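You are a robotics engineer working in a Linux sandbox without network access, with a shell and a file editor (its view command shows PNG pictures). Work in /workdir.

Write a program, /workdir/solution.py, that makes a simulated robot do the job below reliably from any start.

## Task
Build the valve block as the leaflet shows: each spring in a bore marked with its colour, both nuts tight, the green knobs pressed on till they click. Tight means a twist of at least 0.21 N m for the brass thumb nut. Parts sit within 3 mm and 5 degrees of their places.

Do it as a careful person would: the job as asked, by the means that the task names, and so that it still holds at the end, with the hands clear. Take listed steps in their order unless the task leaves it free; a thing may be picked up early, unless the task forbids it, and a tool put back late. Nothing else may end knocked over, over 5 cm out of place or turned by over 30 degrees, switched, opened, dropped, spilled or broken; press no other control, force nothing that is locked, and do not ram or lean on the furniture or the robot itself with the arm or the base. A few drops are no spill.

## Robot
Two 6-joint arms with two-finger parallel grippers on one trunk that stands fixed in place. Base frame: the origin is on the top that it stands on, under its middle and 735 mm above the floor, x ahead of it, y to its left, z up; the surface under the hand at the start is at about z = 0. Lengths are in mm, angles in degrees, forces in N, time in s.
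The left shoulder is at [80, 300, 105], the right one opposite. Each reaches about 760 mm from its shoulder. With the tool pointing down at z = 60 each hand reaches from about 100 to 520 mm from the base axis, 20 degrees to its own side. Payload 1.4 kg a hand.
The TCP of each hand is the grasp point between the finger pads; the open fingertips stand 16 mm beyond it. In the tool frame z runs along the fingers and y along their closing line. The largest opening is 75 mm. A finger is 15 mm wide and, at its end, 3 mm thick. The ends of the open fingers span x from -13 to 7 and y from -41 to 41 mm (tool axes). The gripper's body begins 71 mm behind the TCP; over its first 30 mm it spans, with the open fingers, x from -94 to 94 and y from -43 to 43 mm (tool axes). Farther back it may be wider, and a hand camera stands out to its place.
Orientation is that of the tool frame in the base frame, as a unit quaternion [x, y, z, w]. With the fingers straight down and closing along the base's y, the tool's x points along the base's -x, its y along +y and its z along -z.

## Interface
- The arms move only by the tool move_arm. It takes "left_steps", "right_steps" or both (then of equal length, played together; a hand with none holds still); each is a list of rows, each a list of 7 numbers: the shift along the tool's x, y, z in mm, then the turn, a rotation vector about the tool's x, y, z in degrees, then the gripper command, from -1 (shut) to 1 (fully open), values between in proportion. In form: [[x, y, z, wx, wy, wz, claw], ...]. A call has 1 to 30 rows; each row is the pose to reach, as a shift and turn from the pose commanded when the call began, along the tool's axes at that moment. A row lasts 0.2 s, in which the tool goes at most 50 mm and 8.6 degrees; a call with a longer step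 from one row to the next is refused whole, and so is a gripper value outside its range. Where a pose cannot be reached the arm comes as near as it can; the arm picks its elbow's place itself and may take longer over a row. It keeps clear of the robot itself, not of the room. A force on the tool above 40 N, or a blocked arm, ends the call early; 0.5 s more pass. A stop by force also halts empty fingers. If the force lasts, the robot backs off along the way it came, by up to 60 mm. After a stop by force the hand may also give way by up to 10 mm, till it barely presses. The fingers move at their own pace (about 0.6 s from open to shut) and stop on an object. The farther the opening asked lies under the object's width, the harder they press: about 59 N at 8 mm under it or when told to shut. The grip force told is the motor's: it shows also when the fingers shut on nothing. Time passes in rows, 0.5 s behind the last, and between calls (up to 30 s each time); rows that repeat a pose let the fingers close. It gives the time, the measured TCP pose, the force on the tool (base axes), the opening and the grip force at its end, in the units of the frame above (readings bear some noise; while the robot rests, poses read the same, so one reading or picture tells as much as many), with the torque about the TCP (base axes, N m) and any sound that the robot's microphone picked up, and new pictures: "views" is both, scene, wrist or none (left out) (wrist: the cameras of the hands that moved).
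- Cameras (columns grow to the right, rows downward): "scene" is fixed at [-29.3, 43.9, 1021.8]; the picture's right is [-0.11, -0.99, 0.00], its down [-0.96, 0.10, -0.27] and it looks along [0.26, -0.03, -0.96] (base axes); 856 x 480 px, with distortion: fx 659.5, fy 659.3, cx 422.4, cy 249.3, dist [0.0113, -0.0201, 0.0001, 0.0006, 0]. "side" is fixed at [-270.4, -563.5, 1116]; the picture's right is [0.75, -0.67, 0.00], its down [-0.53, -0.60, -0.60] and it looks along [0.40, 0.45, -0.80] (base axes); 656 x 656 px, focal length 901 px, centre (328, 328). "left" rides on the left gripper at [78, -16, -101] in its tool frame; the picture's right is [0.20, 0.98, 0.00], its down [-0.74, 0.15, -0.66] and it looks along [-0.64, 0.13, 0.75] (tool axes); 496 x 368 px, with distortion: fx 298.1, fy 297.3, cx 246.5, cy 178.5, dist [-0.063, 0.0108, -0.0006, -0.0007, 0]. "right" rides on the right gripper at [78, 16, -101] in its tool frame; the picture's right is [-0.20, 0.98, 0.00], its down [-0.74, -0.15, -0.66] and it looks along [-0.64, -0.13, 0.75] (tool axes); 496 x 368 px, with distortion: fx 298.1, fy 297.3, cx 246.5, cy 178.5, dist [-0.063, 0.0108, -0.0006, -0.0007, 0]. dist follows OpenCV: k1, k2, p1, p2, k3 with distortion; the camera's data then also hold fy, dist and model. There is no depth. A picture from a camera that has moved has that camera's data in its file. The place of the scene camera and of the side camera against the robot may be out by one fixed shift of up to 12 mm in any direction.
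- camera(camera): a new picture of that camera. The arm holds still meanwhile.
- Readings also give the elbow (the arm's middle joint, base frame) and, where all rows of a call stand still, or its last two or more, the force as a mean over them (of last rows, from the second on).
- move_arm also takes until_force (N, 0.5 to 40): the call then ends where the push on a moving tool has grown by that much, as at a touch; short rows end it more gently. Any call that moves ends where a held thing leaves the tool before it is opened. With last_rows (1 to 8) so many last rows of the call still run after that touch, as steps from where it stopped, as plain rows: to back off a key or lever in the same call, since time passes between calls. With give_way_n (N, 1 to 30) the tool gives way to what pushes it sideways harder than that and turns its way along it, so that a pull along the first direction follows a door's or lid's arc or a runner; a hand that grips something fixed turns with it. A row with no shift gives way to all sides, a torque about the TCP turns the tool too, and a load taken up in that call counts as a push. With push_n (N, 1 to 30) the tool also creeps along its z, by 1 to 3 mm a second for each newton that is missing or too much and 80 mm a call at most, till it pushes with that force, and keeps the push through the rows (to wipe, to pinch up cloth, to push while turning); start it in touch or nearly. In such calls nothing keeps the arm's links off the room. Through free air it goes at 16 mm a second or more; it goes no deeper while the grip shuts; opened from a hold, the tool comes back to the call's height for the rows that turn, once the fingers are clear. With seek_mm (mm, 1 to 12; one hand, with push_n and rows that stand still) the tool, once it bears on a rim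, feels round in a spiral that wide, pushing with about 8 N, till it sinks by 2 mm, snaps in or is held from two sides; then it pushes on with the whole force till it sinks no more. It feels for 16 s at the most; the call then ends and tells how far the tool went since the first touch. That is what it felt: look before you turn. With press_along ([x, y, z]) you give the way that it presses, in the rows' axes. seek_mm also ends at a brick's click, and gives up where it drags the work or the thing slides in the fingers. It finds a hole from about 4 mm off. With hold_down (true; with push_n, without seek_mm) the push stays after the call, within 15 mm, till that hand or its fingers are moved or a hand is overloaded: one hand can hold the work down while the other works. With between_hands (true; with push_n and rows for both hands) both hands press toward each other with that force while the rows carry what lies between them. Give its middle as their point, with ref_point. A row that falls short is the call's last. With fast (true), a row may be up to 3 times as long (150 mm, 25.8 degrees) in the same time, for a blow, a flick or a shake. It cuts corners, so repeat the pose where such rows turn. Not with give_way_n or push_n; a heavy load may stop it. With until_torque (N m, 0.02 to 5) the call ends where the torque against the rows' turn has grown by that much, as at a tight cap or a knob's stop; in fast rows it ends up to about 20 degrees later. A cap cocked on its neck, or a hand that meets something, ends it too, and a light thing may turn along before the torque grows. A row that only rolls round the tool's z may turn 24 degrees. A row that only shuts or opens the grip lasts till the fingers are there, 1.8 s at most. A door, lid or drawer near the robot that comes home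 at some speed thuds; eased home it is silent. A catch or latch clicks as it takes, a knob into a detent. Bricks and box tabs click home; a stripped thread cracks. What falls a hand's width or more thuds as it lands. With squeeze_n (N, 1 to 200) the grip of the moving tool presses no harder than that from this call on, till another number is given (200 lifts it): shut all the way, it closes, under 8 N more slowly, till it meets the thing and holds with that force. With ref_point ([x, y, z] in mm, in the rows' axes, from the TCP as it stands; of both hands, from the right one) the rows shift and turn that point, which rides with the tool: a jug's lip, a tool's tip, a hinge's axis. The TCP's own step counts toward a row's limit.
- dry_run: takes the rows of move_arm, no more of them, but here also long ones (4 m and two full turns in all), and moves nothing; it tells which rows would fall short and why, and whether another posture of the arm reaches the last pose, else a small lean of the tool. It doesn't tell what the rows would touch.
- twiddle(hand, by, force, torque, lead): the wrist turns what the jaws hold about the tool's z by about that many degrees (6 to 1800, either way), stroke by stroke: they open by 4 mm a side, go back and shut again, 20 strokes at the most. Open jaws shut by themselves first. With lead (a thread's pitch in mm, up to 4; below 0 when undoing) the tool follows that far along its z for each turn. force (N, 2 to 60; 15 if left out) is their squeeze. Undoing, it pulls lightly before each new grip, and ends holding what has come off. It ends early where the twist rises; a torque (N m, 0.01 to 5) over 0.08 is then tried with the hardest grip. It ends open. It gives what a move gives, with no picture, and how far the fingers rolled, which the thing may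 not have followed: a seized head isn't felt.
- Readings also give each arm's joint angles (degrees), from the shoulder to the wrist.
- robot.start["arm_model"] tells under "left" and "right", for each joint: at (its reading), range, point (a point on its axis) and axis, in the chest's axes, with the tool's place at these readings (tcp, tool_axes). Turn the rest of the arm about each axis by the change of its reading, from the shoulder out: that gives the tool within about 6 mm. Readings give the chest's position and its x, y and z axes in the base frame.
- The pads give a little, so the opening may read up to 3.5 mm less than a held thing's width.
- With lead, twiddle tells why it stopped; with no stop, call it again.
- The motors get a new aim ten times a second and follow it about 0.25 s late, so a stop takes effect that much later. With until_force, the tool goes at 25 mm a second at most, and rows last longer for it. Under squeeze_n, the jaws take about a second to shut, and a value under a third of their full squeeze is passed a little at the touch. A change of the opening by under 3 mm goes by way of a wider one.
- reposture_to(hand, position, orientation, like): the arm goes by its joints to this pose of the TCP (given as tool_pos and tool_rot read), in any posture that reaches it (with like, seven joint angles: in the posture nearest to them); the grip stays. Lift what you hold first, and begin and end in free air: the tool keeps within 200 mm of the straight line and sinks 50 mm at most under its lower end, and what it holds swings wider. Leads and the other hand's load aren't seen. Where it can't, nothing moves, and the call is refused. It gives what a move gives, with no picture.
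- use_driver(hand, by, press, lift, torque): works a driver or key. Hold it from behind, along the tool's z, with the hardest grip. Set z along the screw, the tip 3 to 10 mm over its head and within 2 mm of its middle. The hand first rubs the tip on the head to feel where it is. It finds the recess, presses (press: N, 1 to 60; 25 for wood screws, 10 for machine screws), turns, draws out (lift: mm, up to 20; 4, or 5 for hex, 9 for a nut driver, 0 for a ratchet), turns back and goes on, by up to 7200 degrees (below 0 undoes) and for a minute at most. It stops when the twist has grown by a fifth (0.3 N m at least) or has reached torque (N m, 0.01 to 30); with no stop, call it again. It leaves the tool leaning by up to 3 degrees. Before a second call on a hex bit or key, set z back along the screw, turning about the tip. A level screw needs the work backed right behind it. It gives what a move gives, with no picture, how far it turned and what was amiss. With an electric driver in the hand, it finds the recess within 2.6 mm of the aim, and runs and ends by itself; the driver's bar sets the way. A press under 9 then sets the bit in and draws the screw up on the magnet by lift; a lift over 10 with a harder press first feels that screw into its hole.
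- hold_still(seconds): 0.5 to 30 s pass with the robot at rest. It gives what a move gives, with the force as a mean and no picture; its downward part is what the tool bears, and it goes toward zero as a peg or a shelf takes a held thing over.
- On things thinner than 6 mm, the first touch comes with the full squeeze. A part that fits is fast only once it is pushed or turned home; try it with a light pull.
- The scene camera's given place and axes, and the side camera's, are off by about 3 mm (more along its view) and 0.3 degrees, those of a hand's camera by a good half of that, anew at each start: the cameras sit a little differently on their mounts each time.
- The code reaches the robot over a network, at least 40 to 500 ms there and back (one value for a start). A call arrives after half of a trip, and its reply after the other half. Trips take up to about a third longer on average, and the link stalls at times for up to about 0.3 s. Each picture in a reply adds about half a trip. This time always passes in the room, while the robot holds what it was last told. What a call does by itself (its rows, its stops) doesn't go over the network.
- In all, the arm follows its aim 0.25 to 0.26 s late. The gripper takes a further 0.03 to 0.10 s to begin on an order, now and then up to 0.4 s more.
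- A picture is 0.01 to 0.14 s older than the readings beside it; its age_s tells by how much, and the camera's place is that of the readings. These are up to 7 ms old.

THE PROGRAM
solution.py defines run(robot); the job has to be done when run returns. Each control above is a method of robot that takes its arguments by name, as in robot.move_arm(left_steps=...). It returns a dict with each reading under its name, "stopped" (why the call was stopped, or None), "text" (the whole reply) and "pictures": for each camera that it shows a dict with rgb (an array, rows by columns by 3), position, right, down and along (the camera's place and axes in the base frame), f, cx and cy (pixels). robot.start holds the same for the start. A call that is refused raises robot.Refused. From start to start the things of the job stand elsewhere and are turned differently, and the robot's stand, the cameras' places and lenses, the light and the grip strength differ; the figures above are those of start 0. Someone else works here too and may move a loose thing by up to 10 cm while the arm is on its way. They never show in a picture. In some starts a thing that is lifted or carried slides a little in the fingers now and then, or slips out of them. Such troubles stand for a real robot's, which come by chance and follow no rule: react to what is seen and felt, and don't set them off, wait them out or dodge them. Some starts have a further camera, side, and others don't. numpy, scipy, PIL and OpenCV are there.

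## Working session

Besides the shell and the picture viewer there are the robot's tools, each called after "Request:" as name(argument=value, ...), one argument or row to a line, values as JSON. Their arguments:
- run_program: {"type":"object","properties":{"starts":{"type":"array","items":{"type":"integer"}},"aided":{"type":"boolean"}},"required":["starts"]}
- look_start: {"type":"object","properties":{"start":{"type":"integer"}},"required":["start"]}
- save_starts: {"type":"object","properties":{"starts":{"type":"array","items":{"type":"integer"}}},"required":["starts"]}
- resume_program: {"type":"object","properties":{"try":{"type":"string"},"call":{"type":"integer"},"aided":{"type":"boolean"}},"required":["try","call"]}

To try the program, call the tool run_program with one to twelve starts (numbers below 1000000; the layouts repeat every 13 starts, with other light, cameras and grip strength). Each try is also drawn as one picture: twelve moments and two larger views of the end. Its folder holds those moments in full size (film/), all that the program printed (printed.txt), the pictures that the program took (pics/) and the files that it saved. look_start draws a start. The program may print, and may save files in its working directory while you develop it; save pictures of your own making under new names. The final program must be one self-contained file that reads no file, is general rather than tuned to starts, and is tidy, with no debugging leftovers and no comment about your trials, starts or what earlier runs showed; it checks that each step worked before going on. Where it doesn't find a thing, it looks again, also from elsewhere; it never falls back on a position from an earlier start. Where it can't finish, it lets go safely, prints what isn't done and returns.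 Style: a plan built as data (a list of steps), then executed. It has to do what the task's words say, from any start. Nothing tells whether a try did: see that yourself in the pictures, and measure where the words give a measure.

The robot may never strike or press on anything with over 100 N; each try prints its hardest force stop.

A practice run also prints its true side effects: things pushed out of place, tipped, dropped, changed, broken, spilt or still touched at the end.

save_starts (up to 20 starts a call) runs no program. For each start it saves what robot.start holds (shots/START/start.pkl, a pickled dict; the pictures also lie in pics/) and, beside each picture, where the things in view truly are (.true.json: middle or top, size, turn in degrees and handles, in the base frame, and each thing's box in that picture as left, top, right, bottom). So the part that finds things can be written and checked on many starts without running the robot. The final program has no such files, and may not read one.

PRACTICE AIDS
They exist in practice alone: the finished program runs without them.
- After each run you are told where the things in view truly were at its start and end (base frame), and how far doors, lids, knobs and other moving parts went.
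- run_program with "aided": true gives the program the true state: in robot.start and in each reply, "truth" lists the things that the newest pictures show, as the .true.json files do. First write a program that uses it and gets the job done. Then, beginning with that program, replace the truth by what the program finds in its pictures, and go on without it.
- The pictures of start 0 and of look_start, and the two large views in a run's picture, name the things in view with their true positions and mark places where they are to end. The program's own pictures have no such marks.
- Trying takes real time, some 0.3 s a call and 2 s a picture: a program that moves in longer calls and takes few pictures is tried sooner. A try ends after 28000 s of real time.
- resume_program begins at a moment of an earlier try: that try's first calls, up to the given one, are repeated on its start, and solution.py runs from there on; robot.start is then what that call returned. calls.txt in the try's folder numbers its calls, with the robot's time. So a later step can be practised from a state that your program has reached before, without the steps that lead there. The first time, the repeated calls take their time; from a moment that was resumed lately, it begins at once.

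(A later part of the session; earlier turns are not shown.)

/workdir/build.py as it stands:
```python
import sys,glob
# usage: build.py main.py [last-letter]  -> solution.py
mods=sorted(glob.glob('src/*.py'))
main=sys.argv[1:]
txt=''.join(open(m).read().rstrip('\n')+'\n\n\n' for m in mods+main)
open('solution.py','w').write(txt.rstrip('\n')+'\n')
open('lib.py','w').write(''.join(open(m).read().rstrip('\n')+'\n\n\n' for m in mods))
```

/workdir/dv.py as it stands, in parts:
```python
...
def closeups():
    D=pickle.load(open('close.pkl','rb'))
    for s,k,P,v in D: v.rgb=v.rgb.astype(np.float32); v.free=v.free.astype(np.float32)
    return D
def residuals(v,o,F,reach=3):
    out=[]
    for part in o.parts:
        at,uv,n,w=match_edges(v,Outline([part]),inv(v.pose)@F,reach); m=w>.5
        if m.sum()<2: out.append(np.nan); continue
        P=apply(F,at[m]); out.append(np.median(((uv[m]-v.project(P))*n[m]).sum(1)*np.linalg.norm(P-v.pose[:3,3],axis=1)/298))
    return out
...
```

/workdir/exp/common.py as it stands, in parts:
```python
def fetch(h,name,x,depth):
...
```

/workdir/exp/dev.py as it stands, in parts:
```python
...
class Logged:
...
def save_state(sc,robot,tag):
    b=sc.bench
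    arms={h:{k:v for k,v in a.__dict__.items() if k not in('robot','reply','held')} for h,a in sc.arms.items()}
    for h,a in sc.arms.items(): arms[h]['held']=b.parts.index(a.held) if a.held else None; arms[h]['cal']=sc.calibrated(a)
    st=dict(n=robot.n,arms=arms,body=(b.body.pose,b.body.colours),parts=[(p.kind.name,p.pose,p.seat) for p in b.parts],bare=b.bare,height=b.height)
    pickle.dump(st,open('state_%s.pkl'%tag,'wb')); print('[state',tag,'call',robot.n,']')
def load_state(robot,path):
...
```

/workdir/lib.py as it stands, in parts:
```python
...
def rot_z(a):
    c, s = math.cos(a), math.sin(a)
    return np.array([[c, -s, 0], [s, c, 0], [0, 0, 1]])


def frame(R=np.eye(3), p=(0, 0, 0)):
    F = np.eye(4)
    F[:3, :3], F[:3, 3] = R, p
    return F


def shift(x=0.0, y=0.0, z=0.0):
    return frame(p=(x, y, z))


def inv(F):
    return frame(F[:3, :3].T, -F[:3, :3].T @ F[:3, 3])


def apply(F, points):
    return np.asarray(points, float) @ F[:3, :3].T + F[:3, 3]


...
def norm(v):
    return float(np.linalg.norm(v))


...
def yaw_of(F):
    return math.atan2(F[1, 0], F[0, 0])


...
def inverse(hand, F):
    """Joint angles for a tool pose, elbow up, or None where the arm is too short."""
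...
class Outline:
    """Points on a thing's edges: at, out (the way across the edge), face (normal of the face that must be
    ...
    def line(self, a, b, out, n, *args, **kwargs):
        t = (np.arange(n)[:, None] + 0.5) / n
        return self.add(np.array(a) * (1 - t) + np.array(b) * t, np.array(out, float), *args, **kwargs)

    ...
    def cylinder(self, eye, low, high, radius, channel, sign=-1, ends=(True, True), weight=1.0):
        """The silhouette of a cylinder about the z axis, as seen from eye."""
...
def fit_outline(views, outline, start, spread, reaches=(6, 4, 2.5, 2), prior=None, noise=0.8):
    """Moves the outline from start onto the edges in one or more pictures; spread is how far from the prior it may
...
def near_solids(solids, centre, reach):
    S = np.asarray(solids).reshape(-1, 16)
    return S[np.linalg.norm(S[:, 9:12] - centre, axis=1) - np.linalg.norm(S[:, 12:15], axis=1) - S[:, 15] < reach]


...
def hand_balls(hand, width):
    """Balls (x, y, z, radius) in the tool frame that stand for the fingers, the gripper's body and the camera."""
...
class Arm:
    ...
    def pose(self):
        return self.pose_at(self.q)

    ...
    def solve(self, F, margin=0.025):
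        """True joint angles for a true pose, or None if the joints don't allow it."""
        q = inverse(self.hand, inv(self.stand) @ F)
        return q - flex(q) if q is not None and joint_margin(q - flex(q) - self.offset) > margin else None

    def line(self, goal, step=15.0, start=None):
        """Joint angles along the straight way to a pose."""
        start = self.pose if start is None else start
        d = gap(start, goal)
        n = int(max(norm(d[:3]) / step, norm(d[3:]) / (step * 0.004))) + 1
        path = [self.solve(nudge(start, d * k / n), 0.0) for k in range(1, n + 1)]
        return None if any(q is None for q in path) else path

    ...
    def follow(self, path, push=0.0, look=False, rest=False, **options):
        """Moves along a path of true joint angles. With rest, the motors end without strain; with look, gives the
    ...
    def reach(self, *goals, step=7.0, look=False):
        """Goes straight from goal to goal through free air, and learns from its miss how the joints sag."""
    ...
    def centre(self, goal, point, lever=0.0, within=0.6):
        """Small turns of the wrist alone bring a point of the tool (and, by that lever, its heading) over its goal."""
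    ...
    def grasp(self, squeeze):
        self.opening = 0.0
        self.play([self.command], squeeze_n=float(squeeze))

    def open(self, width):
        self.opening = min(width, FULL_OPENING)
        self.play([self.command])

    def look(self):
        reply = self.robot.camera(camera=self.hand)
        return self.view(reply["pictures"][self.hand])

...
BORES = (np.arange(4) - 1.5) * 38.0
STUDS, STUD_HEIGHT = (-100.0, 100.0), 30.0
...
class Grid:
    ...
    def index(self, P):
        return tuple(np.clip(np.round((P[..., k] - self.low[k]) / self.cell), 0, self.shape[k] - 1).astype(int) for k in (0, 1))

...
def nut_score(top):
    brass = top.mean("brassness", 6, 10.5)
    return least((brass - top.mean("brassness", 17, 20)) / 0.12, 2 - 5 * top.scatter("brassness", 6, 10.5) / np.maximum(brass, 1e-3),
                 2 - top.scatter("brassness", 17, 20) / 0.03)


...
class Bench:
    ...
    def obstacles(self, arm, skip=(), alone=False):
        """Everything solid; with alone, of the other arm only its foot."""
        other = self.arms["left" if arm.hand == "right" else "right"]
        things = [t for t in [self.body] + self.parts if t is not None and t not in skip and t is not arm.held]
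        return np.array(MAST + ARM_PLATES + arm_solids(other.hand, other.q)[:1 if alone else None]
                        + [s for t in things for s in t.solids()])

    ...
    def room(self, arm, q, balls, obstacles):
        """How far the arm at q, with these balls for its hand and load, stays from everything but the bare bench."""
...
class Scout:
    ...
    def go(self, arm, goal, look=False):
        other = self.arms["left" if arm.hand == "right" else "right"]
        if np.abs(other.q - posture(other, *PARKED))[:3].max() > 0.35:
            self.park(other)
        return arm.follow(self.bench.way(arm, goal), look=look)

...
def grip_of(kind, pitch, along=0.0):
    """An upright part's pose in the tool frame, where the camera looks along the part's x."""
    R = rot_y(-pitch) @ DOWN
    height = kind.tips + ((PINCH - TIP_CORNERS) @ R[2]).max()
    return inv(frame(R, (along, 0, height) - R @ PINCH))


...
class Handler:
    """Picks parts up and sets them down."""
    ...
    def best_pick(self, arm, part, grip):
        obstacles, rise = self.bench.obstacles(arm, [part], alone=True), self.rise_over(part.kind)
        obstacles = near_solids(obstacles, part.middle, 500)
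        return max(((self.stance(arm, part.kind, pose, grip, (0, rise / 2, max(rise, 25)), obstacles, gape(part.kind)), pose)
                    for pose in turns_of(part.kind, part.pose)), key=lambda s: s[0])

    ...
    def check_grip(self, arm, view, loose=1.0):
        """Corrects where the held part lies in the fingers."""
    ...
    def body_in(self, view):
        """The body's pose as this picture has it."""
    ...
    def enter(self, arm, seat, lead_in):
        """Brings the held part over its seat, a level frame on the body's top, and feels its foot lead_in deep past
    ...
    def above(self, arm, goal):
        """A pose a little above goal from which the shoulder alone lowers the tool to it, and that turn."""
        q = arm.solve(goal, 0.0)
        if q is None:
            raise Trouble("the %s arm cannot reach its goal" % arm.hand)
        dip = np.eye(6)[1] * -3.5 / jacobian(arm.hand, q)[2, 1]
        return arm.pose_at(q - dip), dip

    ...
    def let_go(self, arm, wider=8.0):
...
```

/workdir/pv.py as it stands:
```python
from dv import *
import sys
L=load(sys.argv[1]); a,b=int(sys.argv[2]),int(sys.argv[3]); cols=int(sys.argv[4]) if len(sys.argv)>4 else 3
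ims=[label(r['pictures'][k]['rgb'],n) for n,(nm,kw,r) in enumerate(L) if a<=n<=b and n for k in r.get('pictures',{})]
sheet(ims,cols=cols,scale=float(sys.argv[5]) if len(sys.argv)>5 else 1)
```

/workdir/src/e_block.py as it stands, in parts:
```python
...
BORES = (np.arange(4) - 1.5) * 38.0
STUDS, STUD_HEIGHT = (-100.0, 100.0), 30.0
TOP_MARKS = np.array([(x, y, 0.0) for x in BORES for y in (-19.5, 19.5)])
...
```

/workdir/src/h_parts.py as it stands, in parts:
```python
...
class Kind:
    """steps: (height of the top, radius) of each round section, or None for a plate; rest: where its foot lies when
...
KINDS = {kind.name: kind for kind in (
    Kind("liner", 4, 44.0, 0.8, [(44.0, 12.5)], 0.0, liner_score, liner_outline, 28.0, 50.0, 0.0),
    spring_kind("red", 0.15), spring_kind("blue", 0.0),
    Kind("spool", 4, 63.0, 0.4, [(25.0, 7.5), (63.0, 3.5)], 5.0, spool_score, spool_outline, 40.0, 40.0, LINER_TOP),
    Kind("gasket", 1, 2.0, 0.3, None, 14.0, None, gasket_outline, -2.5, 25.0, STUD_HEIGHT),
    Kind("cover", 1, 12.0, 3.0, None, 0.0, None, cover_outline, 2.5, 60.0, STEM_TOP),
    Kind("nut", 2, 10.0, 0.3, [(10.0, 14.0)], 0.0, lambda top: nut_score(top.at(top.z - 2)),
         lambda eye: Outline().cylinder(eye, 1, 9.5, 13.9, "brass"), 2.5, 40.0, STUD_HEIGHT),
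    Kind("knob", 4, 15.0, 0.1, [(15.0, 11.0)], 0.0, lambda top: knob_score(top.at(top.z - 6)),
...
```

View /workdir/v/a.png

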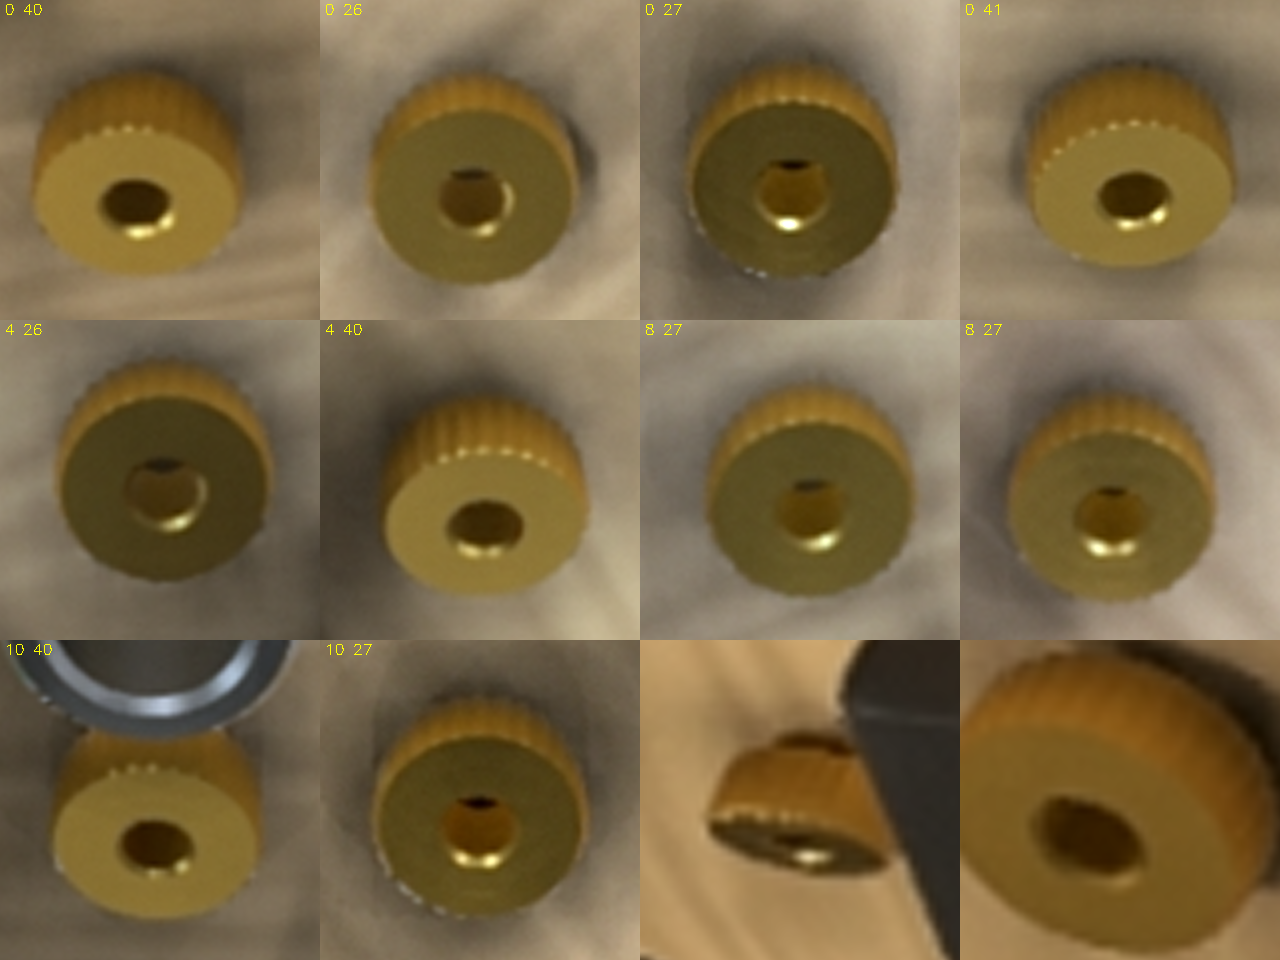

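```bash
cd /workdir && cat > t3.py <<'EOF'
from dv import *
D=closeups()
N=[(s,P,v) for s,k,P,v in D if k=='nut']
def O(z0,z1,r): return lambda eye: Outline().cylinder(eye,z0,z1,r,'brass')
for z0,z1,r in ((1,9.5,13.9),(7,15.5,13.2),(6.5,15.5,13.0),(7,15,13.0)):
    R=[];XY=[]
    for s,P,v in N:
        e=v.pose[:3,3]; p=P[:3,3]*(1,1,0); dz=(z0+z1)/2-5.2; p=p+((e-p)*(1,1,0))*dz/e[2]
        f=fit_outline(v,O(z0,z1,r),shift(*p),(5,5,.01,.001,.001,.001),(7,4,2.5,2))
        R.append(residuals(v,O(z0,z1,r)(apply(inv(f.pose),e)),f.pose)+[f.share]); XY.append((s,*f.pose[:2,3]))
    XY=np.array(XY); print(z0,z1,r,np.nanmedian(R,0)); print('   ',[ (int(a[0]),np.round(a[1:]-b[1:],1)) for a,b in zip(XY,XY[1:]) if a[0]==b[0] and norm(a-b)<20])
# knobs
N=[(s,P,v) for s,k,P,v in D if k=='knob']; print(len(N))
EOF
python3 t3.py
```

```text
1 9.5 13.9 [ 0.08  0.07 -0.23 -0.08  0.84]
    [(0, array([ 1.6, -0.7])), (0, array([-2.2,  0.7])), (4, array([-1.7, -3.7])), (8, array([-0.4, -1.9])), (10, array([ 3.5, -2.4]))]
7 15.5 13.2 [ 0.17  0.17 -0.15 -0.08  0.85]
    [(0, array([-1.4, -1. ])), (0, array([ 3.5, -1.7])), (4, array([-2.3,  2.6])), (8, array([-1.1,  1.8])), (10, array([-0.3,  0.9]))]
6.5 15.5 13.0 [ 0.46  0.38 -0.06  0.    0.84]
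    [(0, array([-1.4, -1. ])), (0, array([ 3.3, -1.5])), (4, array([-2.1,  2.3])), (8, array([-1. ,  1.6])), (10, array([-0.3,  0.9]))]
7 15 13.0 [0.49 0.35 0.19 0.1  0.8 ]
    [(0, array([-1.4, -0.9])), (0, array([ 3.1, -1.3])), (4, array([-1.6,  2.5])), (8, array([-0.9,  1.5])), (10, array([0.1, 0.8]))]
14
```

```bash
cd /workdir && python3 - <<'EOF'
import re
t=open('src/h_parts.py').read()
t=t.replace('''Kind("nut", 2, 10.0, 0.3, [(10.0, 14.0)], 0.0, lambda top: nut_score(top.at(top.z - 2)),
         lambda eye: Outline().cylinder(eye, 1, 9.5, 13.9, "brass"), 2.5, 40.0, STUD_HEIGHT),''','''Kind("nut", 2, 16.0, 0.5, [(16.0, 13.4)], 0.0, lambda top: nut_score(top.at(top.z - 2)),
         lambda eye: Outline().cylinder(eye, 7, 15.5, 13.3, "brass"), 6.0, 40.0, STUD_HEIGHT),''')
t=t.replace('Kind("cover", 1, 12.0, 3.0','Kind("cover", 1, 12.0, 3.6')
open('src/h_parts.py','w').write(t)
EOF
cat > exp/e7.py <<'EOF'
def swing(h,arm,part,grip,seen,zs):
    b=h.bench; obst=near_solids(b.obstacles(arm,[part],alone=True),seen[:3,3],500); runs=[[]]; last=None
    base=shift(*seen[:3,3])
    for yaw in np.radians(np.arange(360,-360,-10)):
        qs=[arm.solve(base@frame(rot_z(yaw),(0,0,z))@inv(grip),0.04) for z in zs]
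        ok=all(q is not None for q in qs) and b.room(arm,qs[0],hand_balls(arm.hand,36),obst)>2
        if ok: runs[-1].append(yaw)
        else: runs.append([])
    return max(runs,key=len)
def lag(arm): return np.degrees(inverse(arm.hand,arm.command)-arm.read)
def run(robot):
    robot=Logged(robot); sc=load_state(robot,'/workdir/runs/017_start2/state_cover.pkl'); b=sc.bench; h=Handler(sc)
    K=KINDS['nut']; x=-100.; arm=sc.arms['right']
    p=min([p for p in b.parts if p.kind is K],key=lambda p:p.pose[0,3]); grip=grip_of(K,0.)
    seat=shift(x,0,0); Y=swing(h,arm,p,grip,b.body.pose@seat,(14,30,44)); print('swing',np.degrees([Y[0],Y[-1]]))
    m,pick=h.best_pick(arm,p,grip); h.pick(arm,p,grip,pick)
    at=lambda c,yaw,z: shift(*c)@frame(rot_z(yaw),(0,0,z))@inv(arm.grip if arm.held else grip)
    c=(b.body.pose@seat)[:3,3]
    v=sc.go(arm,arm.solve(at(c,Y[1],42)),look=True); h.check_grip(arm,v); c=(h.body_in(v)@seat)[:3,3]
    start,dip=h.above(arm,at(c,Y[1],29.5)); v=arm.reach(start,step=5.,look=True); arm.centre(start,arm.grip[:3,3])
    foot=lambda: (arm.pose@arm.grip)[:3,3]-c
    print('over',foot()); save_state(sc,robot,'over')
    for z in (28,26,23,20):
        v=arm.follow(arm.line(at(c,Y[1],z),2.5)); print('down',z,foot(),arm.reply['right_ft_force'],arm.reply['text'][-200:] if z==20 else '')
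        if foot()[2]>z+4: break
    arm.look(); save_state(sc,robot,'on')
    for k in range(3):
        z=foot()[2]; yaws=np.arange(Y[1],max(Y[-2],Y[1]-3.2),-.12)
        for part in np.array_split(yaws,3):
            arm.follow([arm.solve(at(c,y,z)) for y in part],push=3.); print('turn',round(np.degrees(part[-1])),foot(),lag(arm),arm.reply['right_ft_force'],arm.reply['right_torque'],arm.reply.get('sound'))
        z=foot()[2]; g=arm.grip
        arm.follow([arm.q],rest=True); arm.open(36); arm.look()
        arm.follow([arm.solve(at(c,y,z)) for y in yaws[::-1]],look=True); arm.grasp(40); print('regrip',arm.width,foot())
    print(arm.reply.keys(),arm.reply['text'])
EOF
python3 build.py exp/dev.py exp/common.py exp/e7.py
```

```text
(no output)
```

Request:
resume_program(
  try="017_start2",
  call=234,
)

```text
start 2: the program ran to its end; ended at 784 s after 39 calls; force stops 0; side effects: valve thumb nut is still touched; picture: runs/018_start2/film.png
truly, at the start (base frame, mm): valve liner middle [194.0, 35.0, 22.0], turned 84.0 degrees; valve spring middle [248.0, -204.0, 29.0], turned -91.0 degrees; valve spool middle [301.0, -165.0, 37.0], turned -91.0 degrees; valve liner middle [209.0, 164.0, 22.0], turned 97.0 degrees; valve spring middle [249.0, -164.0, 29.0], turned -91.0 degrees; valve spool middle [300.0, -205.0, 37.0], turned -91.0 degrees; valve liner middle [322.0, 37.0, 22.0], turned -25.0 degrees; valve spring middle [248.0, -244.0, 29.0], turned -91.0 degrees; valve spool middle [300.0, -245.0, 37.0], turned -91.0 degrees; valve liner middle [420.0, 58.0, 22.0], turned 78.0 degrees; valve spring middle [247.0, -284.0, 29.0], turned -91.0 degrees; valve spool middle [299.0, -285.0, 37.0], turned -91.0 degrees; fibre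 gasket middle [315.0, 262.0, 15.0], turned -85.0 degrees; valve cover middle [418.0, -101.0, 6.0], turned -77.0 degrees; spool knob middle [329.0, -44.0, 8.0], turned -169.0 degrees; spool knob middle [496.0, -324.0, 8.0], turned 12.0 degrees
truly, at the end (base frame, mm): valve liner middle [260.0, -57.0, 30.0], turned -6.0 degrees; valve spool middle [260.0, -57.0, 58.0], turned -121.0 degrees; valve spool middle [260.0, -19.0, 58.0], turned -121.0 degrees; valve liner middle [260.0, -19.0, 30.0], turned -5.0 degrees; valve spool middle [260.0, 19.0, 58.0], turned 69.0 degrees; valve spool middle [260.0, 57.0, 58.0], turned 79.0 degrees; fibre gasket middle [260.0, 0.0, 51.0], turned -90.0 degrees; valve cover middle [260.0, 0.0, 58.0], turned -90.0 degrees; spool knob middle [329.0, -44.0, 8.0], turned -169.0 degrees; spool knob middle [496.0, -324.0, 8.0], turned 12.0 degrees; spool knob middle [386.0, -253.0, 8.0], turned -151.0 degrees; spool knob middle [168.0, -191.0, 8.0], turned -53.0 degrees; brass thumb nut middle [260.0, -100.0, 77.0], turned -101.0 degrees; brass thumb nut middle [406.0, -306.0, 8.0], turned 166.0 degrees; valve body middle [260.0, 0.0, 41.0], turned -90.0 degrees; spool board middle [274.0, -225.0, 13.0], turned -91.0 degrees
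bout the tool's z of: [230.0, -20.0]
chest position: [0.1, -0.0, 105.0]
chest axes: [[1.0, 0.0, 0.0], [0.0, 1.0, 0.0], [0.0, 0.0, 1.0]]
[state on call 246 ]
turn 95 [-0.1  -0.93 19.93] [-0.39  1.07 -0.45 -0.08  0.81 -0.51] [-1.6, -2.1, 0.8] [-0.05, 0.13, 0.04] None
turn 33 [ 0.19 -0.57 19.65] [-0.28  0.09  0.58 -0.33 -0.28 -0.8 ] [2.5, 3.2, 3.1] [-0.09, 0.09, 0.03] None
turn -29 [ 0.64 -0.58 19.37] [-0.34 -0.05  0.52 -0.17 -0.72 -0.85] [2.9, 2.7, 2.6] [-0.21, 0.09, 0.05] None
regrip 26.6 [ 0.36 -0.82 20.25]
turn 95 [ 0.25 -0.83 19.83] [-0.33  0.96 -0.33 -0.16  0.28 -0.88] [-1.0, -2.3, 1.6] [0.01, 0.12, 0.07] None
turn 33 [ 0.18 -0.64 19.44] [-0.34 -0.05  0.68 -0.43 -0.38 -0.73] [3.5, 2.2, 3.7] [0.07, 0.14, 0.06] None
turn -29 [ 0.68 -0.53 19.26] [-0.35 -0.28  0.74 -0.38 -0.7  -0.79] [2.8, 2.7, 3.1] [-0.15, 0.11, 0.09] None
regrip 26.4 [ 0.03 -0.59 19.54]
turn 95 [-0.08 -1.14 19.12] [-0.26  0.89 -0.26 -0.29  0.36 -0.52] [-1.9, -1.6, 1.3] [-0.02, 0.19, 0.04] None
turn 33 [ 0.16 -0.6  18.74] [-0.3  -0.03  0.67 -0.41 -0.48 -0.85] [-0.1, -0.4, 2.1] [0.17, 0.07, 0.03] None
turn -29 [ 0.46 -0.55 18.56] [-0.39 -0.32  0.79 -0.48 -0.67 -0.71] [-0.5, -0.2, 3.2] [0.28, -0.15, 0.07] None
regrip 26.6 [ 0.68 -0.82 19.45]
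dict_keys(['stopped', 'text', 'time', 'left_tool_pos', 'left_tool_rot', 'left_ft_force', 'left_mean force', 'left_torque', 'left_width', 'left_grasp_force', 'left_joint angles', 'left_elbow', 'right_tool_pos', 'right_tool_rot', 'right_ft_force', 'right_mean force', 'right_torque', 'right_width', 'right_grasp_force', 'right_joint angles', 'right_elbow', "right joints allow a turn about the tool's z of", 'chest position', 'chest axes', 'pictures']) time: 783.8
left_tool_pos: [18.6, 523.7, 168.1]
left_tool_rot: [0.767, -0.639, -0.041, -0.033]
left_ft_force: [-0.1, 0.1, 0.2]
left_mean force: [0.06, -0.37, -0.07]
left_torque: [0.03, -0.02, -0.05]
left_width: 57.6
left_grasp_force: 0.2
left_joint angles: [-100.4, -5.0, 0.0, 98.8, 80.1, 90.1, 0.0]
left_elbow: [61.3, 297.4, 369.7]
right_tool_pos: [262.4, -102.5, 92.7]
right_tool_rot: [0.964, -0.267, 0.0, 0.005]
right_ft_force: [-0.9, 1.5, 0.4]
right_mean force: [-0.4, -0.55, 0.08]
right_torque: [-0.02, 0.01, 0.01]
right_width: 26.6
right_grasp_force: 34.9
right_joint angles: [53.3, 1.6, 0.0, 110.4, 68.6, 90.2, -95.7]
right_elbow: [77.7, -278.5, 370.1]
right joints allow a turn about the tool's z of: [230.0, -20.0]
chest position: [0.1, -0.0, 105.0]
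chest axes: [[1.0, 0.0, 0.0], [0.0, 1.0, 0.0], [0.0, 0.0, 1.0]]
```

```bash
cd /workdir && head -22 runs/018_start2/printed.txt | cut -c1-220; python3 pv.py runs/018_start2 1 99 3; tail -14 runs/018_start2/calls.txt | tr '\n' ';'
```

```text
swing [160. -70.]
  sight nut 0.67 37 [-2.04 -0.2  -0.2 ] [-0.01  0.01  0.  ]
  down miss [ 0.2  -0.6  -0.96] [-0.28  0.04  0.02]
  width 26.5 33.7 [-0.19 -0.3  -0.96]
  grip 0.85 29 [0.25 0.17 0.21] [ 0.02 -0.03 -0.  ] w 26.5
  grip 0.91 31 [ 0.1   0.12 -0.04] [ 0.01 -0.06 -0.  ] w 26.5
  body 0.62 60 [ 0.46 -0.02  0.19] [-0.01 -0.13 -0.21]
over [ 0.19 -0.26 33.36]
[state over call 241 ]
down 28 [-0.02  0.3  28.65] [1.2, 0.8, 1.2] 
down 26 [ 0.31 -0.95 26.15] [0.2, 0.4, 0.7] 
down 23 [ 0.11 -0.08 22.34] [-0.3, -0.6, 0.0] 
down 20 [ 0.22 -0.63 20.24] [0.1, 2.3, 4.5] 7]
right_elbow: [78.8, -279.2, 369.9]
right joints allow a turn about the tool's z of: [230.0, -20.0]
chest position: [0.1, -0.0, 105.0]
chest axes: [[1.0, 0.0, 0.0], [0.0, 1.0, 0.0], [0.0, 0.0, 1.0]]
[state on call 246 ]
turn 95 [-0.1  -0.93 19.93] [-0.39  1.07 -0.45 -0.08  0.81 -0.51] [-1.6, -2.1, 0.8] [-0.05, 0.13, 0.04] None
turn 33 [ 0.19 -0.57 19.65] [-0.28  0.09  0.58 -0.33 -0.28 -0.8 ] [2.5, 3.2, 3.1] [-0.09, 0.09, 0.03] None
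turn -29 [ 0.64 -0.58 19.37] [-0.34 -0.05  0.52 -0.17 -0.72 -0.85] [2.9, 2.7, 2.6] [-0.21, 0.09, 0.05] None
regrip 26.6 [ 0.36 -0.82 20.25]
260 754.0 s move_arm;261 754.4 s camera;262 759.7 s move_arm;263 762.0 s move_arm;264 763.5 s move_arm;265 766.1 s move_arm;266 769.0 s move_arm;267 771.6 s move_arm;268 773.0 s move_arm;269 774.2 s move_arm;270 774.5 s camera;271 779.9 s move_arm;272 782.1 s move_arm;273 783.8 s move_arm;
```

View /workdir/v/a.png

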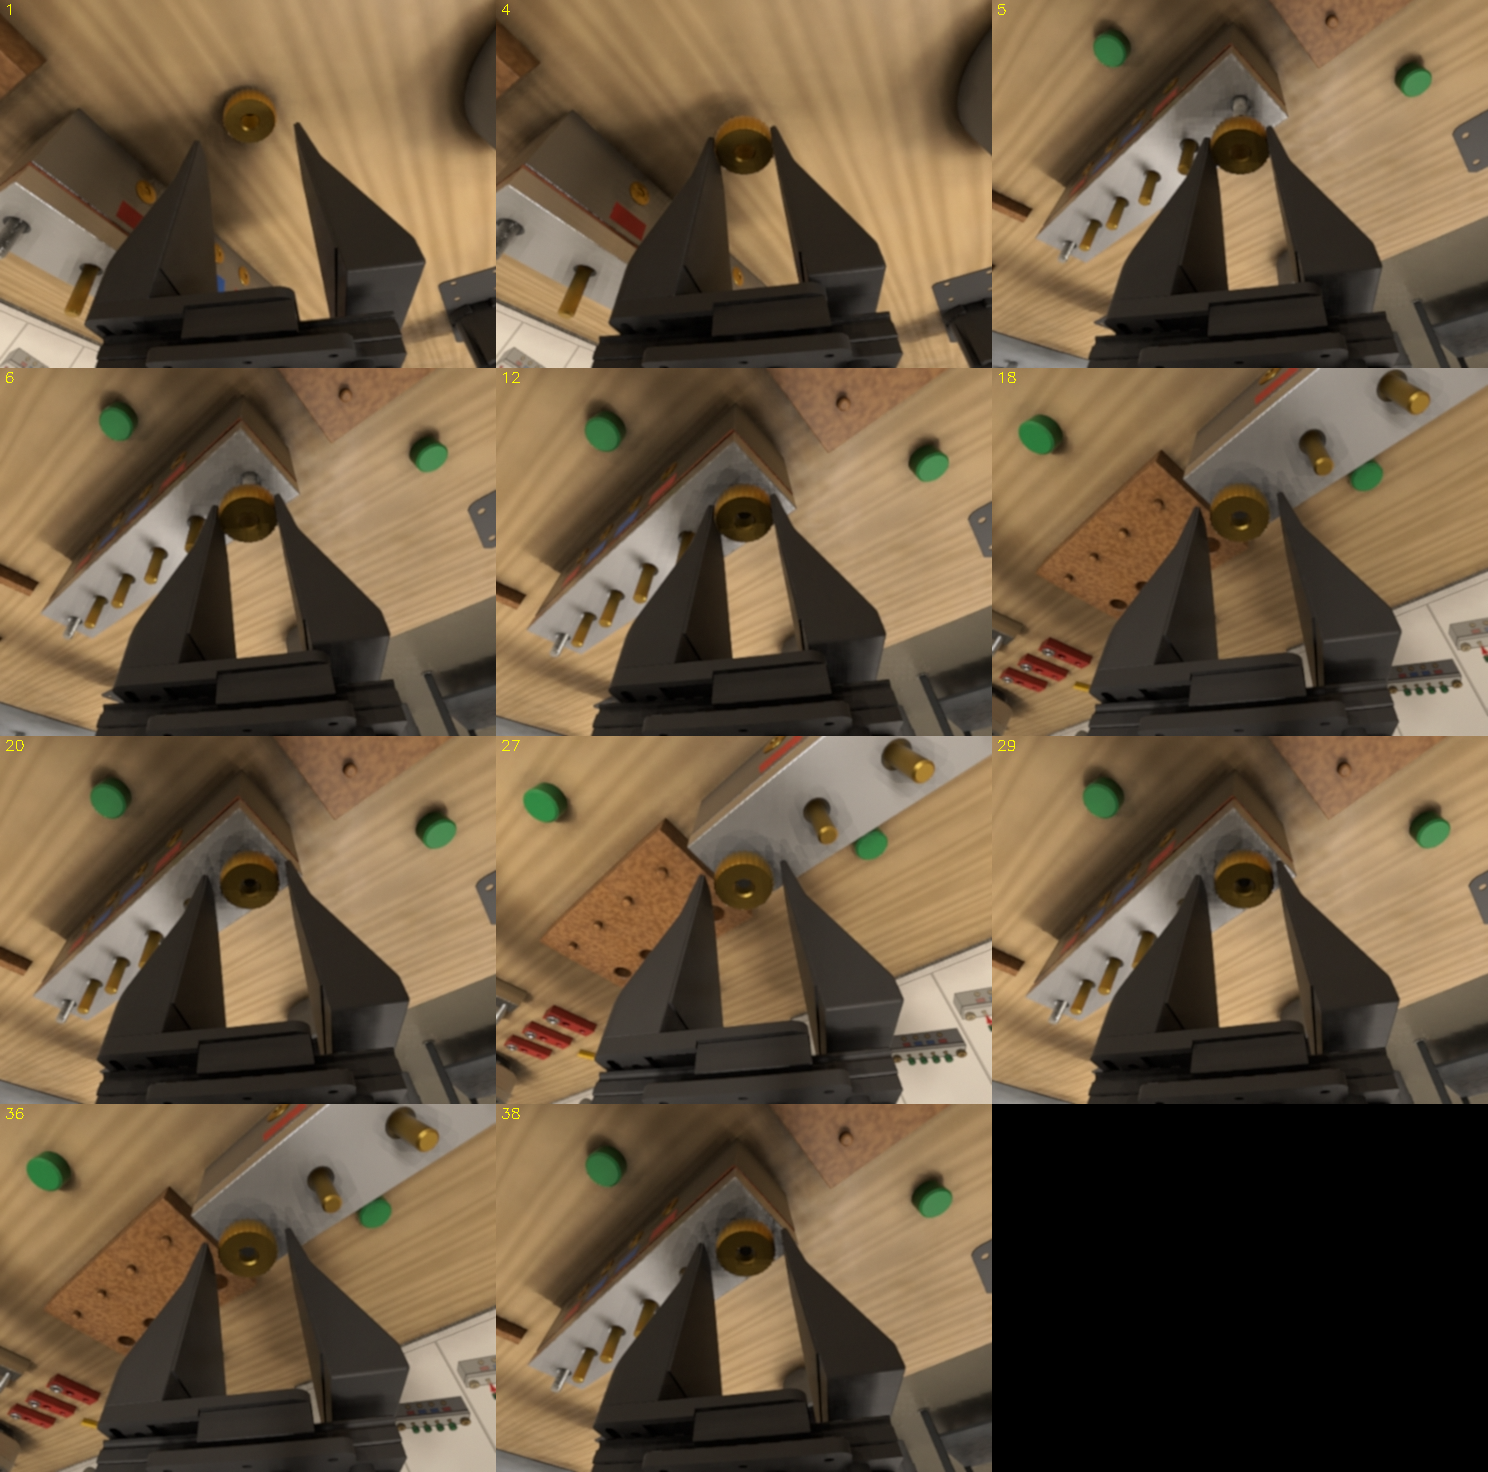

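```bash
cd /workdir
sed -i 's/STUDS, STUD_HEIGHT = (-100.0, 100.0), 30.0/STUDS, STUD_HEIGHT = (-100.0, 100.0), 32.0/' src/e_block.py
python3 - <<'EOF'
t=open('exp/e7.py').read(); i=t.index('def run(robot)')
open('exp/common.py','a').write(t[:i]); open('exp/e7.py','w').write(t[i:])
EOF
cat > exp/e8.py <<'EOF'
def heard(arm):
    return [l for l in arm.reply['text'].split('\n') if not any(l.startswith(k) for k in ('time','left','right','chest'))]
def run(robot):
    robot=Logged(robot); sc=load_state(robot,'/workdir/runs/018_start2/state_on.pkl'); b=sc.bench; h=Handler(sc)
    K=KINDS['nut']; arm=sc.arms['right']; grip=arm.grip; p=arm.held
    at=lambda yaw,z: shift(*c)@frame(rot_z(yaw),(0,0,z))@inv(grip)
    c=(b.body.pose@shift(-100,0,0))[:3,3]+(0.4,-.3,0)
    foot=lambda: (arm.pose@grip)[:3,3]-c
    yaws=np.radians(np.arange(150,-61,-7.)); z=20.2; tight=False
    for k in range(16):
        careful=z<15.5
        for part in np.array_split(yaws,10 if careful else 1):
            arm.follow([arm.solve(at(y,z-1.25*(yaws[0]-y)/6.283)) for y in part],push=2.)
            L=lag(arm)[5]
            if not careful or L<-1.1: print('turn',k,round(np.degrees(part[-1])),foot(),'lag',round(L,2),arm.reply['right_torque'],arm.reply['right_grasp_force'],heard(arm))
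            if L<-1.6 and not tight: tight=True; save_state(sc,robot,'snug')
        z-=1.25*(yaws[0]-yaws[-1])/6.283
        arm.follow([arm.q],rest=True); arm.open(36)
        if tight: break
        arm.follow([arm.solve(at(y,z)) for y in yaws[::-1]],rest=True); arm.grasp(40 if k<5 else 20)
    for sq in (40,200):
        arm.follow([arm.solve(at(y,14.3)) for y in yaws[::-1]],rest=True); arm.grasp(sq); y=yaws[0]
        for k in range(12):
            y-=np.radians(1.5 if k<6 else 4); arm.follow([arm.solve(at(y,14.3))])
            print('tighten',sq,round(np.degrees(y),1),'at',round(np.degrees(yaw_of(arm.pose@grip)),2),'lag',lag(arm),arm.reply['right_torque'],arm.reply['right_grasp_force'],heard(arm))
        arm.follow([arm.q],rest=True); arm.open(36); yaws=np.array([yaws[0],y])
EOF
python3 build.py exp/dev.py exp/common.py exp/e8.py
```

```text
(no output)
```

Request:
resume_program(
  try="018_start2",
  call=246,
)

```text
start 2: the program ran to its end; ended at 1008 s after 139 calls; force stops 0; side effects: none; picture: runs/019_start2/film.png
truly, at the start (base frame, mm): valve liner middle [194.0, 35.0, 22.0], turned 84.0 degrees; valve spring middle [248.0, -204.0, 29.0], turned -91.0 degrees; valve spool middle [301.0, -165.0, 37.0], turned -91.0 degrees; valve liner middle [209.0, 164.0, 22.0], turned 97.0 degrees; valve spring middle [249.0, -164.0, 29.0], turned -91.0 degrees; valve spool middle [300.0, -205.0, 37.0], turned -91.0 degrees; valve liner middle [322.0, 37.0, 22.0], turned -25.0 degrees; valve spring middle [248.0, -244.0, 29.0], turned -91.0 degrees; valve spool middle [300.0, -245.0, 37.0], turned -91.0 degrees; valve liner middle [420.0, 58.0, 22.0], turned 78.0 degrees; valve spring middle [247.0, -284.0, 29.0],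 turned -91.0 degrees; valve spool middle [299.0, -285.0, 37.0], turned -91.0 degrees; fibre gasket middle [315.0, 262.0, 15.0], turned -85.0 degrees; valve cover middle [418.0, -101.0, 6.0], turned -77.0 degrees; spool knob middle [329.0, -44.0, 8.0], turned -169.0 degrees; spool knob middle [496.0, -324.0, 8.0], turned 12.0 degrees
truly, at the end (base frame, mm): valve spool middle [260.0, -57.0, 58.0], turned -121.0 degrees; valve spool middle [260.0, -19.0, 58.0], turned -121.0 degrees; valve spool middle [260.0, 19.0, 58.0], turned 69.0 degrees; valve spool middle [260.0, 57.0, 58.0], turned 79.0 degrees; fibre gasket middle [260.0, 0.0, 51.0], turned -90.0 degrees; valve cover middle [260.0, 0.0, 58.0], turned -90.0 degrees; spool knob middle [329.0, -44.0, 8.0], turned -169.0 degrees; spool knob middle [496.0, -324.0, 8.0], turned 12.0 degrees; spool knob middle [386.0, -253.0, 8.0], turned -151.0 degrees; spool knob middle [168.0, -191.0, 8.0], turned -53.0 degrees; brass thumb nut middle [260.0, -100.0, 71.0], turned 37.0 degrees; brass thumb nut middle [406.0, -306.0, 8.0], turned 166.0 degrees; valve body middle [260.0, 0.0, 41.0], turned -90.0 degrees; spool board middle [274.0, -225.0, 13.0], turned -91.0 degrees; eight millimetre drill middle [190.0, 748.0, 53.0], turned -90.0 degrees; twelve millimetre drill middle [190.0, 786.0, 59.0], turned -90.0 degrees
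31] lag -1.87 [0.0, 0.02, 0.26] 17.9 []
turn 10 -39 [ 1.17 -0.94 10.55] lag -1.3 [0.03, 0.0, 0.14] 19.8 []
turn 10 -60 [ 0.59 -1.12 10.4 ] lag -1.62 [-0.05, 0.06, 0.2] 19.3 []
tighten 40 148.5 at 149.56 lag [-0.14  0.68 -1.03  0.35  0.14 -1.38] [0.03, 0.05, 0.18] 34.6 []
tighten 40 147.0 at 148.58 lag [-0.11  0.77 -1.13  0.41  0.25 -1.99] [-0.02, 0.03, 0.28] 34.5 []
tighten 40 145.5 at 147.38 lag [-0.14  0.7  -1.07  0.31  0.26 -2.17] [0.03, 0.02, 0.39] 35.4 []
tighten 40 144.0 at 146.18 lag [ 0.01  0.69 -1.06  0.18  0.13 -2.77] [-0.12, 0.05, 0.27] 35.2 []
tighten 40 142.5 at 144.48 lag [-0.01  0.73 -1.07  0.03  0.07 -2.24] [0.25, -0.07, 0.34] 35.7 []
tighten 40 141.0 at 142.52 lag [-0.04  0.64 -1.02  0.06  0.09 -1.98] [0.17, -0.08, 0.36] 35.9 []
tighten 40 137.0 at 138.61 lag [-0.13  0.7  -1.01  0.11 -0.05 -1.91] [-0.05, 0.04, 0.25] 35.0 []
tighten 40 133.0 at 134.08 lag [-0.36  0.89 -1.18  0.37 -0.44 -1.42] [-0.11, 0.02, 0.14] 34.3 []
tighten 40 129.0 at 129.68 lag [-0.18  0.84 -1.14  0.53 -0.69 -1.2 ] [-0.05, 0.02, 0.08] 32.3 []
tighten 40 125.0 at 126.16 lag [-0.37  0.92 -1.24  0.62 -0.65 -1.49] [-0.06, 0.08, 0.18] 31.5 []
tighten 40 121.0 at 123.09 lag [-0.36  0.79 -1.11  0.34 -0.69 -2.43] [-0.03, 0.13, 0.34] 32.1 []
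tighten 40 117.0 at 119.8 lag [-0.33  0.78 -1.13  0.19 -0.69 -3.18] [0.0, 0.15, 0.34] 33.6 []
tighten 200 148.5 at 149.45 lag [ 0.26  0.55 -0.8  -0.07  0.37 -1.48] [0.02, -0.02, 0.15] 58.4 []
tighten 200 147.0 at 149.22 lag [ 0.26  0.79 -1.05 -0.11  0.37 -2.74] [-0.13, 0.18, 0.29] 59.4 []
tighten 200 145.5 at 147.87 lag [ 0.28  0.68 -0.94 -0.19  0.32 -2.92] [0.0, 0.13, 0.42] 58.6 []
tighten 200 144.0 at 146.47 lag [ 0.23  0.75 -1.03 -0.41  0.38 -2.96] [0.02, 0.03, 0.42] 59.0 []
tighten 200 142.5 at 145.25 lag [ 0.22  0.79 -1.05 -0.43  0.37 -3.25] [0.02, 0.01, 0.46] 58.8 []
tighten 200 141.0 at 144.05 lag [ 0.16  0.7  -0.97 -0.56  0.46 -3.49] [0.33, -0.2, 0.68] 59.3 []
tighten 200 137.0 at 140.98 lag [ 0.14  0.86 -1.16 -0.55  0.48 -4.38] [0.0, 0.08, 0.79] 59.4 []
tighten 200 133.0 at 137.84 lag [-0.01  0.99 -1.31 -0.57  0.59 -5.21] [-0.26, 0.3, 0.74] 59.1 []
tighten 200 129.0 at 133.86 lag [-0.29  1.01 -1.35 -0.56  0.63 -5.19] [-0.15, 0.19, 0.8] 59.3 []
tighten 200 125.0 at 129.39 lag [-0.52  0.98 -1.33 -0.49  0.66 -4.57] [-0.1, 0.18, 0.71] 59.1 []
tighten 200 121.0 at 124.84 lag [-0.72  0.89 -1.24 -0.44  0.68 -3.83] [-0.12, 0.17, 0.6] 59.0 []
tighten 200 117.0 at 120.08 lag [-0.53  0.64 -1.02 -0.65  0.68 -3.25] [-0.05, 0.09, 0.47] 58.8 []
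```

```bash
cd /workdir && cut -c1-200 runs/019_start2/printed.txt | head -50
```

```text
turn 0 -60 [ 0.46 -0.02 19.5 ] lag -0.68 [-0.12, 0.13, 0.09] 33.2 []
turn 1 -60 [ 0.27  0.55 19.41] lag -0.46 [-0.1, 0.08, 0.08] 35.3 []
turn 2 -60 [ 0.17 -0.12 18.6 ] lag -1.06 [-0.11, -0.05, 0.09] 34.7 []
turn 3 -60 [ 0.44 -0.18 16.71] lag -0.79 [-0.1, 0.01, 0.05] 34.6 []
turn 4 -60 [ 0.26  0.05 16.71] lag -0.84 [-0.01, -0.1, 0.04] 34.4 []
turn 5 -60 [ 0.21 -0.09 16.01] lag -0.5 [-0.01, -0.03, 0.07] 35.1 []
turn 6 -60 [ 0.53 -0.31 15.6 ] lag -1.01 [0.0, -0.2, 0.06] 17.0 []
turn 10 66 [-0.42 -0.71 13.08] lag -1.68 [-0.01, 0.02, 0.24] 18.7 []
[state snug call 344 ]
turn 10 24 [ 0.85 -0.25 11.63] lag -1.41 [0.06, 0.03, 0.16] 19.9 []
turn 10 3 [ 1.3  -0.3  11.31] lag -1.87 [0.0, 0.02, 0.26] 17.9 []
turn 10 -39 [ 1.17 -0.94 10.55] lag -1.3 [0.03, 0.0, 0.14] 19.8 []
turn 10 -60 [ 0.59 -1.12 10.4 ] lag -1.62 [-0.05, 0.06, 0.2] 19.3 []
tighten 40 148.5 at 149.56 lag [-0.14  0.68 -1.03  0.35  0.14 -1.38] [0.03, 0.05, 0.18] 34.6 []
tighten 40 147.0 at 148.58 lag [-0.11  0.77 -1.13  0.41  0.25 -1.99] [-0.02, 0.03, 0.28] 34.5 []
tighten 40 145.5 at 147.38 lag [-0.14  0.7  -1.07  0.31  0.26 -2.17] [0.03, 0.02, 0.39] 35.4 []
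tighten 40 144.0 at 146.18 lag [ 0.01  0.69 -1.06  0.18  0.13 -2.77] [-0.12, 0.05, 0.27] 35.2 []
tighten 40 142.5 at 144.48 lag [-0.01  0.73 -1.07  0.03  0.07 -2.24] [0.25, -0.07, 0.34] 35.7 []
tighten 40 141.0 at 142.52 lag [-0.04  0.64 -1.02  0.06  0.09 -1.98] [0.17, -0.08, 0.36] 35.9 []
tighten 40 137.0 at 138.61 lag [-0.13  0.7  -1.01  0.11 -0.05 -1.91] [-0.05, 0.04, 0.25] 35.0 []
tighten 40 133.0 at 134.08 lag [-0.36  0.89 -1.18  0.37 -0.44 -1.42] [-0.11, 0.02, 0.14] 34.3 []
tighten 40 129.0 at 129.68 lag [-0.18  0.84 -1.14  0.53 -0.69 -1.2 ] [-0.05, 0.02, 0.08] 32.3 []
tighten 40 125.0 at 126.16 lag [-0.37  0.92 -1.24  0.62 -0.65 -1.49] [-0.06, 0.08, 0.18] 31.5 []
tighten 40 121.0 at 123.09 lag [-0.36  0.79 -1.11  0.34 -0.69 -2.43] [-0.03, 0.13, 0.34] 32.1 []
tighten 40 117.0 at 119.8 lag [-0.33  0.78 -1.13  0.19 -0.69 -3.18] [0.0, 0.15, 0.34] 33.6 []
tighten 200 148.5 at 149.45 lag [ 0.26  0.55 -0.8  -0.07  0.37 -1.48] [0.02, -0.02, 0.15] 58.4 []
tighten 200 147.0 at 149.22 lag [ 0.26  0.79 -1.05 -0.11  0.37 -2.74] [-0.13, 0.18, 0.29] 59.4 []
tighten 200 145.5 at 147.87 lag [ 0.28  0.68 -0.94 -0.19  0.32 -2.92] [0.0, 0.13, 0.42] 58.6 []
tighten 200 144.0 at 146.47 lag [ 0.23  0.75 -1.03 -0.41  0.38 -2.96] [0.02, 0.03, 0.42] 59.0 []
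tighten 200 142.5 at 145.25 lag [ 0.22  0.79 -1.05 -0.43  0.37 -3.25] [0.02, 0.01, 0.46] 58.8 []
tighten 200 141.0 at 144.05 lag [ 0.16  0.7  -0.97 -0.56  0.46 -3.49] [0.33, -0.2, 0.68] 59.3 []
tighten 200 137.0 at 140.98 lag [ 0.14  0.86 -1.16 -0.55  0.48 -4.38] [0.0, 0.08, 0.79] 59.4 []
tighten 200 133.0 at 137.84 lag [-0.01  0.99 -1.31 -0.57  0.59 -5.21] [-0.26, 0.3, 0.74] 59.1 []
tighten 200 129.0 at 133.86 lag [-0.29  1.01 -1.35 -0.56  0.63 -5.19] [-0.15, 0.19, 0.8] 59.3 []
tighten 200 125.0 at 129.39 lag [-0.52  0.98 -1.33 -0.49  0.66 -4.57] [-0.1, 0.18, 0.71] 59.1 []
tighten 200 121.0 at 124.84 lag [-0.72  0.89 -1.24 -0.44  0.68 -3.83] [-0.12, 0.17, 0.6] 59.0 []
tighten 200 117.0 at 120.08 lag [-0.53  0.64 -1.02 -0.65  0.68 -3.25] [-0.05, 0.09, 0.47] 58.8 []
```

```bash
cd /workdir
cat >> exp/common.py <<'EOF'
def heard(arm):
    return [l for l in arm.reply['text'].split('\n') if not any(l.startswith(k) for k in ('time','left','right','chest'))]
EOF
cat > exp/e9.py <<'EOF'
def run(robot):
    robot=Logged(robot); sc=load_state(robot,'/workdir/runs/017_start2/state_cover.pkl'); b=sc.bench; h=Handler(sc)
    K=KINDS['knob']
    for k in (0,1):
        arm,p,seat=fetch(h,'knob',BORES[k],24); 
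        try: seen=h.enter(arm,seat,4)
        except Trouble as e: print(e); return
        g=arm.grip; arm.look()
        for push in (2,4,6,8,11,14,17,20,24,28,32):
            z=h.foot(arm,seen)[2]
            arm.follow([arm.solve(seen@shift(z=z-.5)@inv(g))]*3,push=push)
            print('push',push,h.foot(arm,seen),arm.reply[arm.hand+'_ft_force'],heard(arm),[q for q in arm.reply if 'sound' in q or 'hear' in q])
            if heard(arm): break
        v=arm.look(); h.check_grip(arm,v,3.)
        arm.follow([arm.q]*2,push=push/2); arm.follow([arm.q]*2,push=2); print('eased',h.foot(arm,seen))
        h.let_go(arm); p.seat=k; p.pose=b.body.pose@shift(BORES[k],0,32)
        v=arm.follow(arm.line(shift(z=35)@arm.pose,10),look=True)
        f=fit_outline(v,K.outline,p.pose,(.3,.3,5,.003,.003,.001),(10,6,4,2.5,2)); print('lies',f.share,(inv(b.body.pose)@f.pose)[:3,3])
EOF
python3 build.py exp/dev.py exp/common.py exp/e9.py
```

```text
(no output)
```

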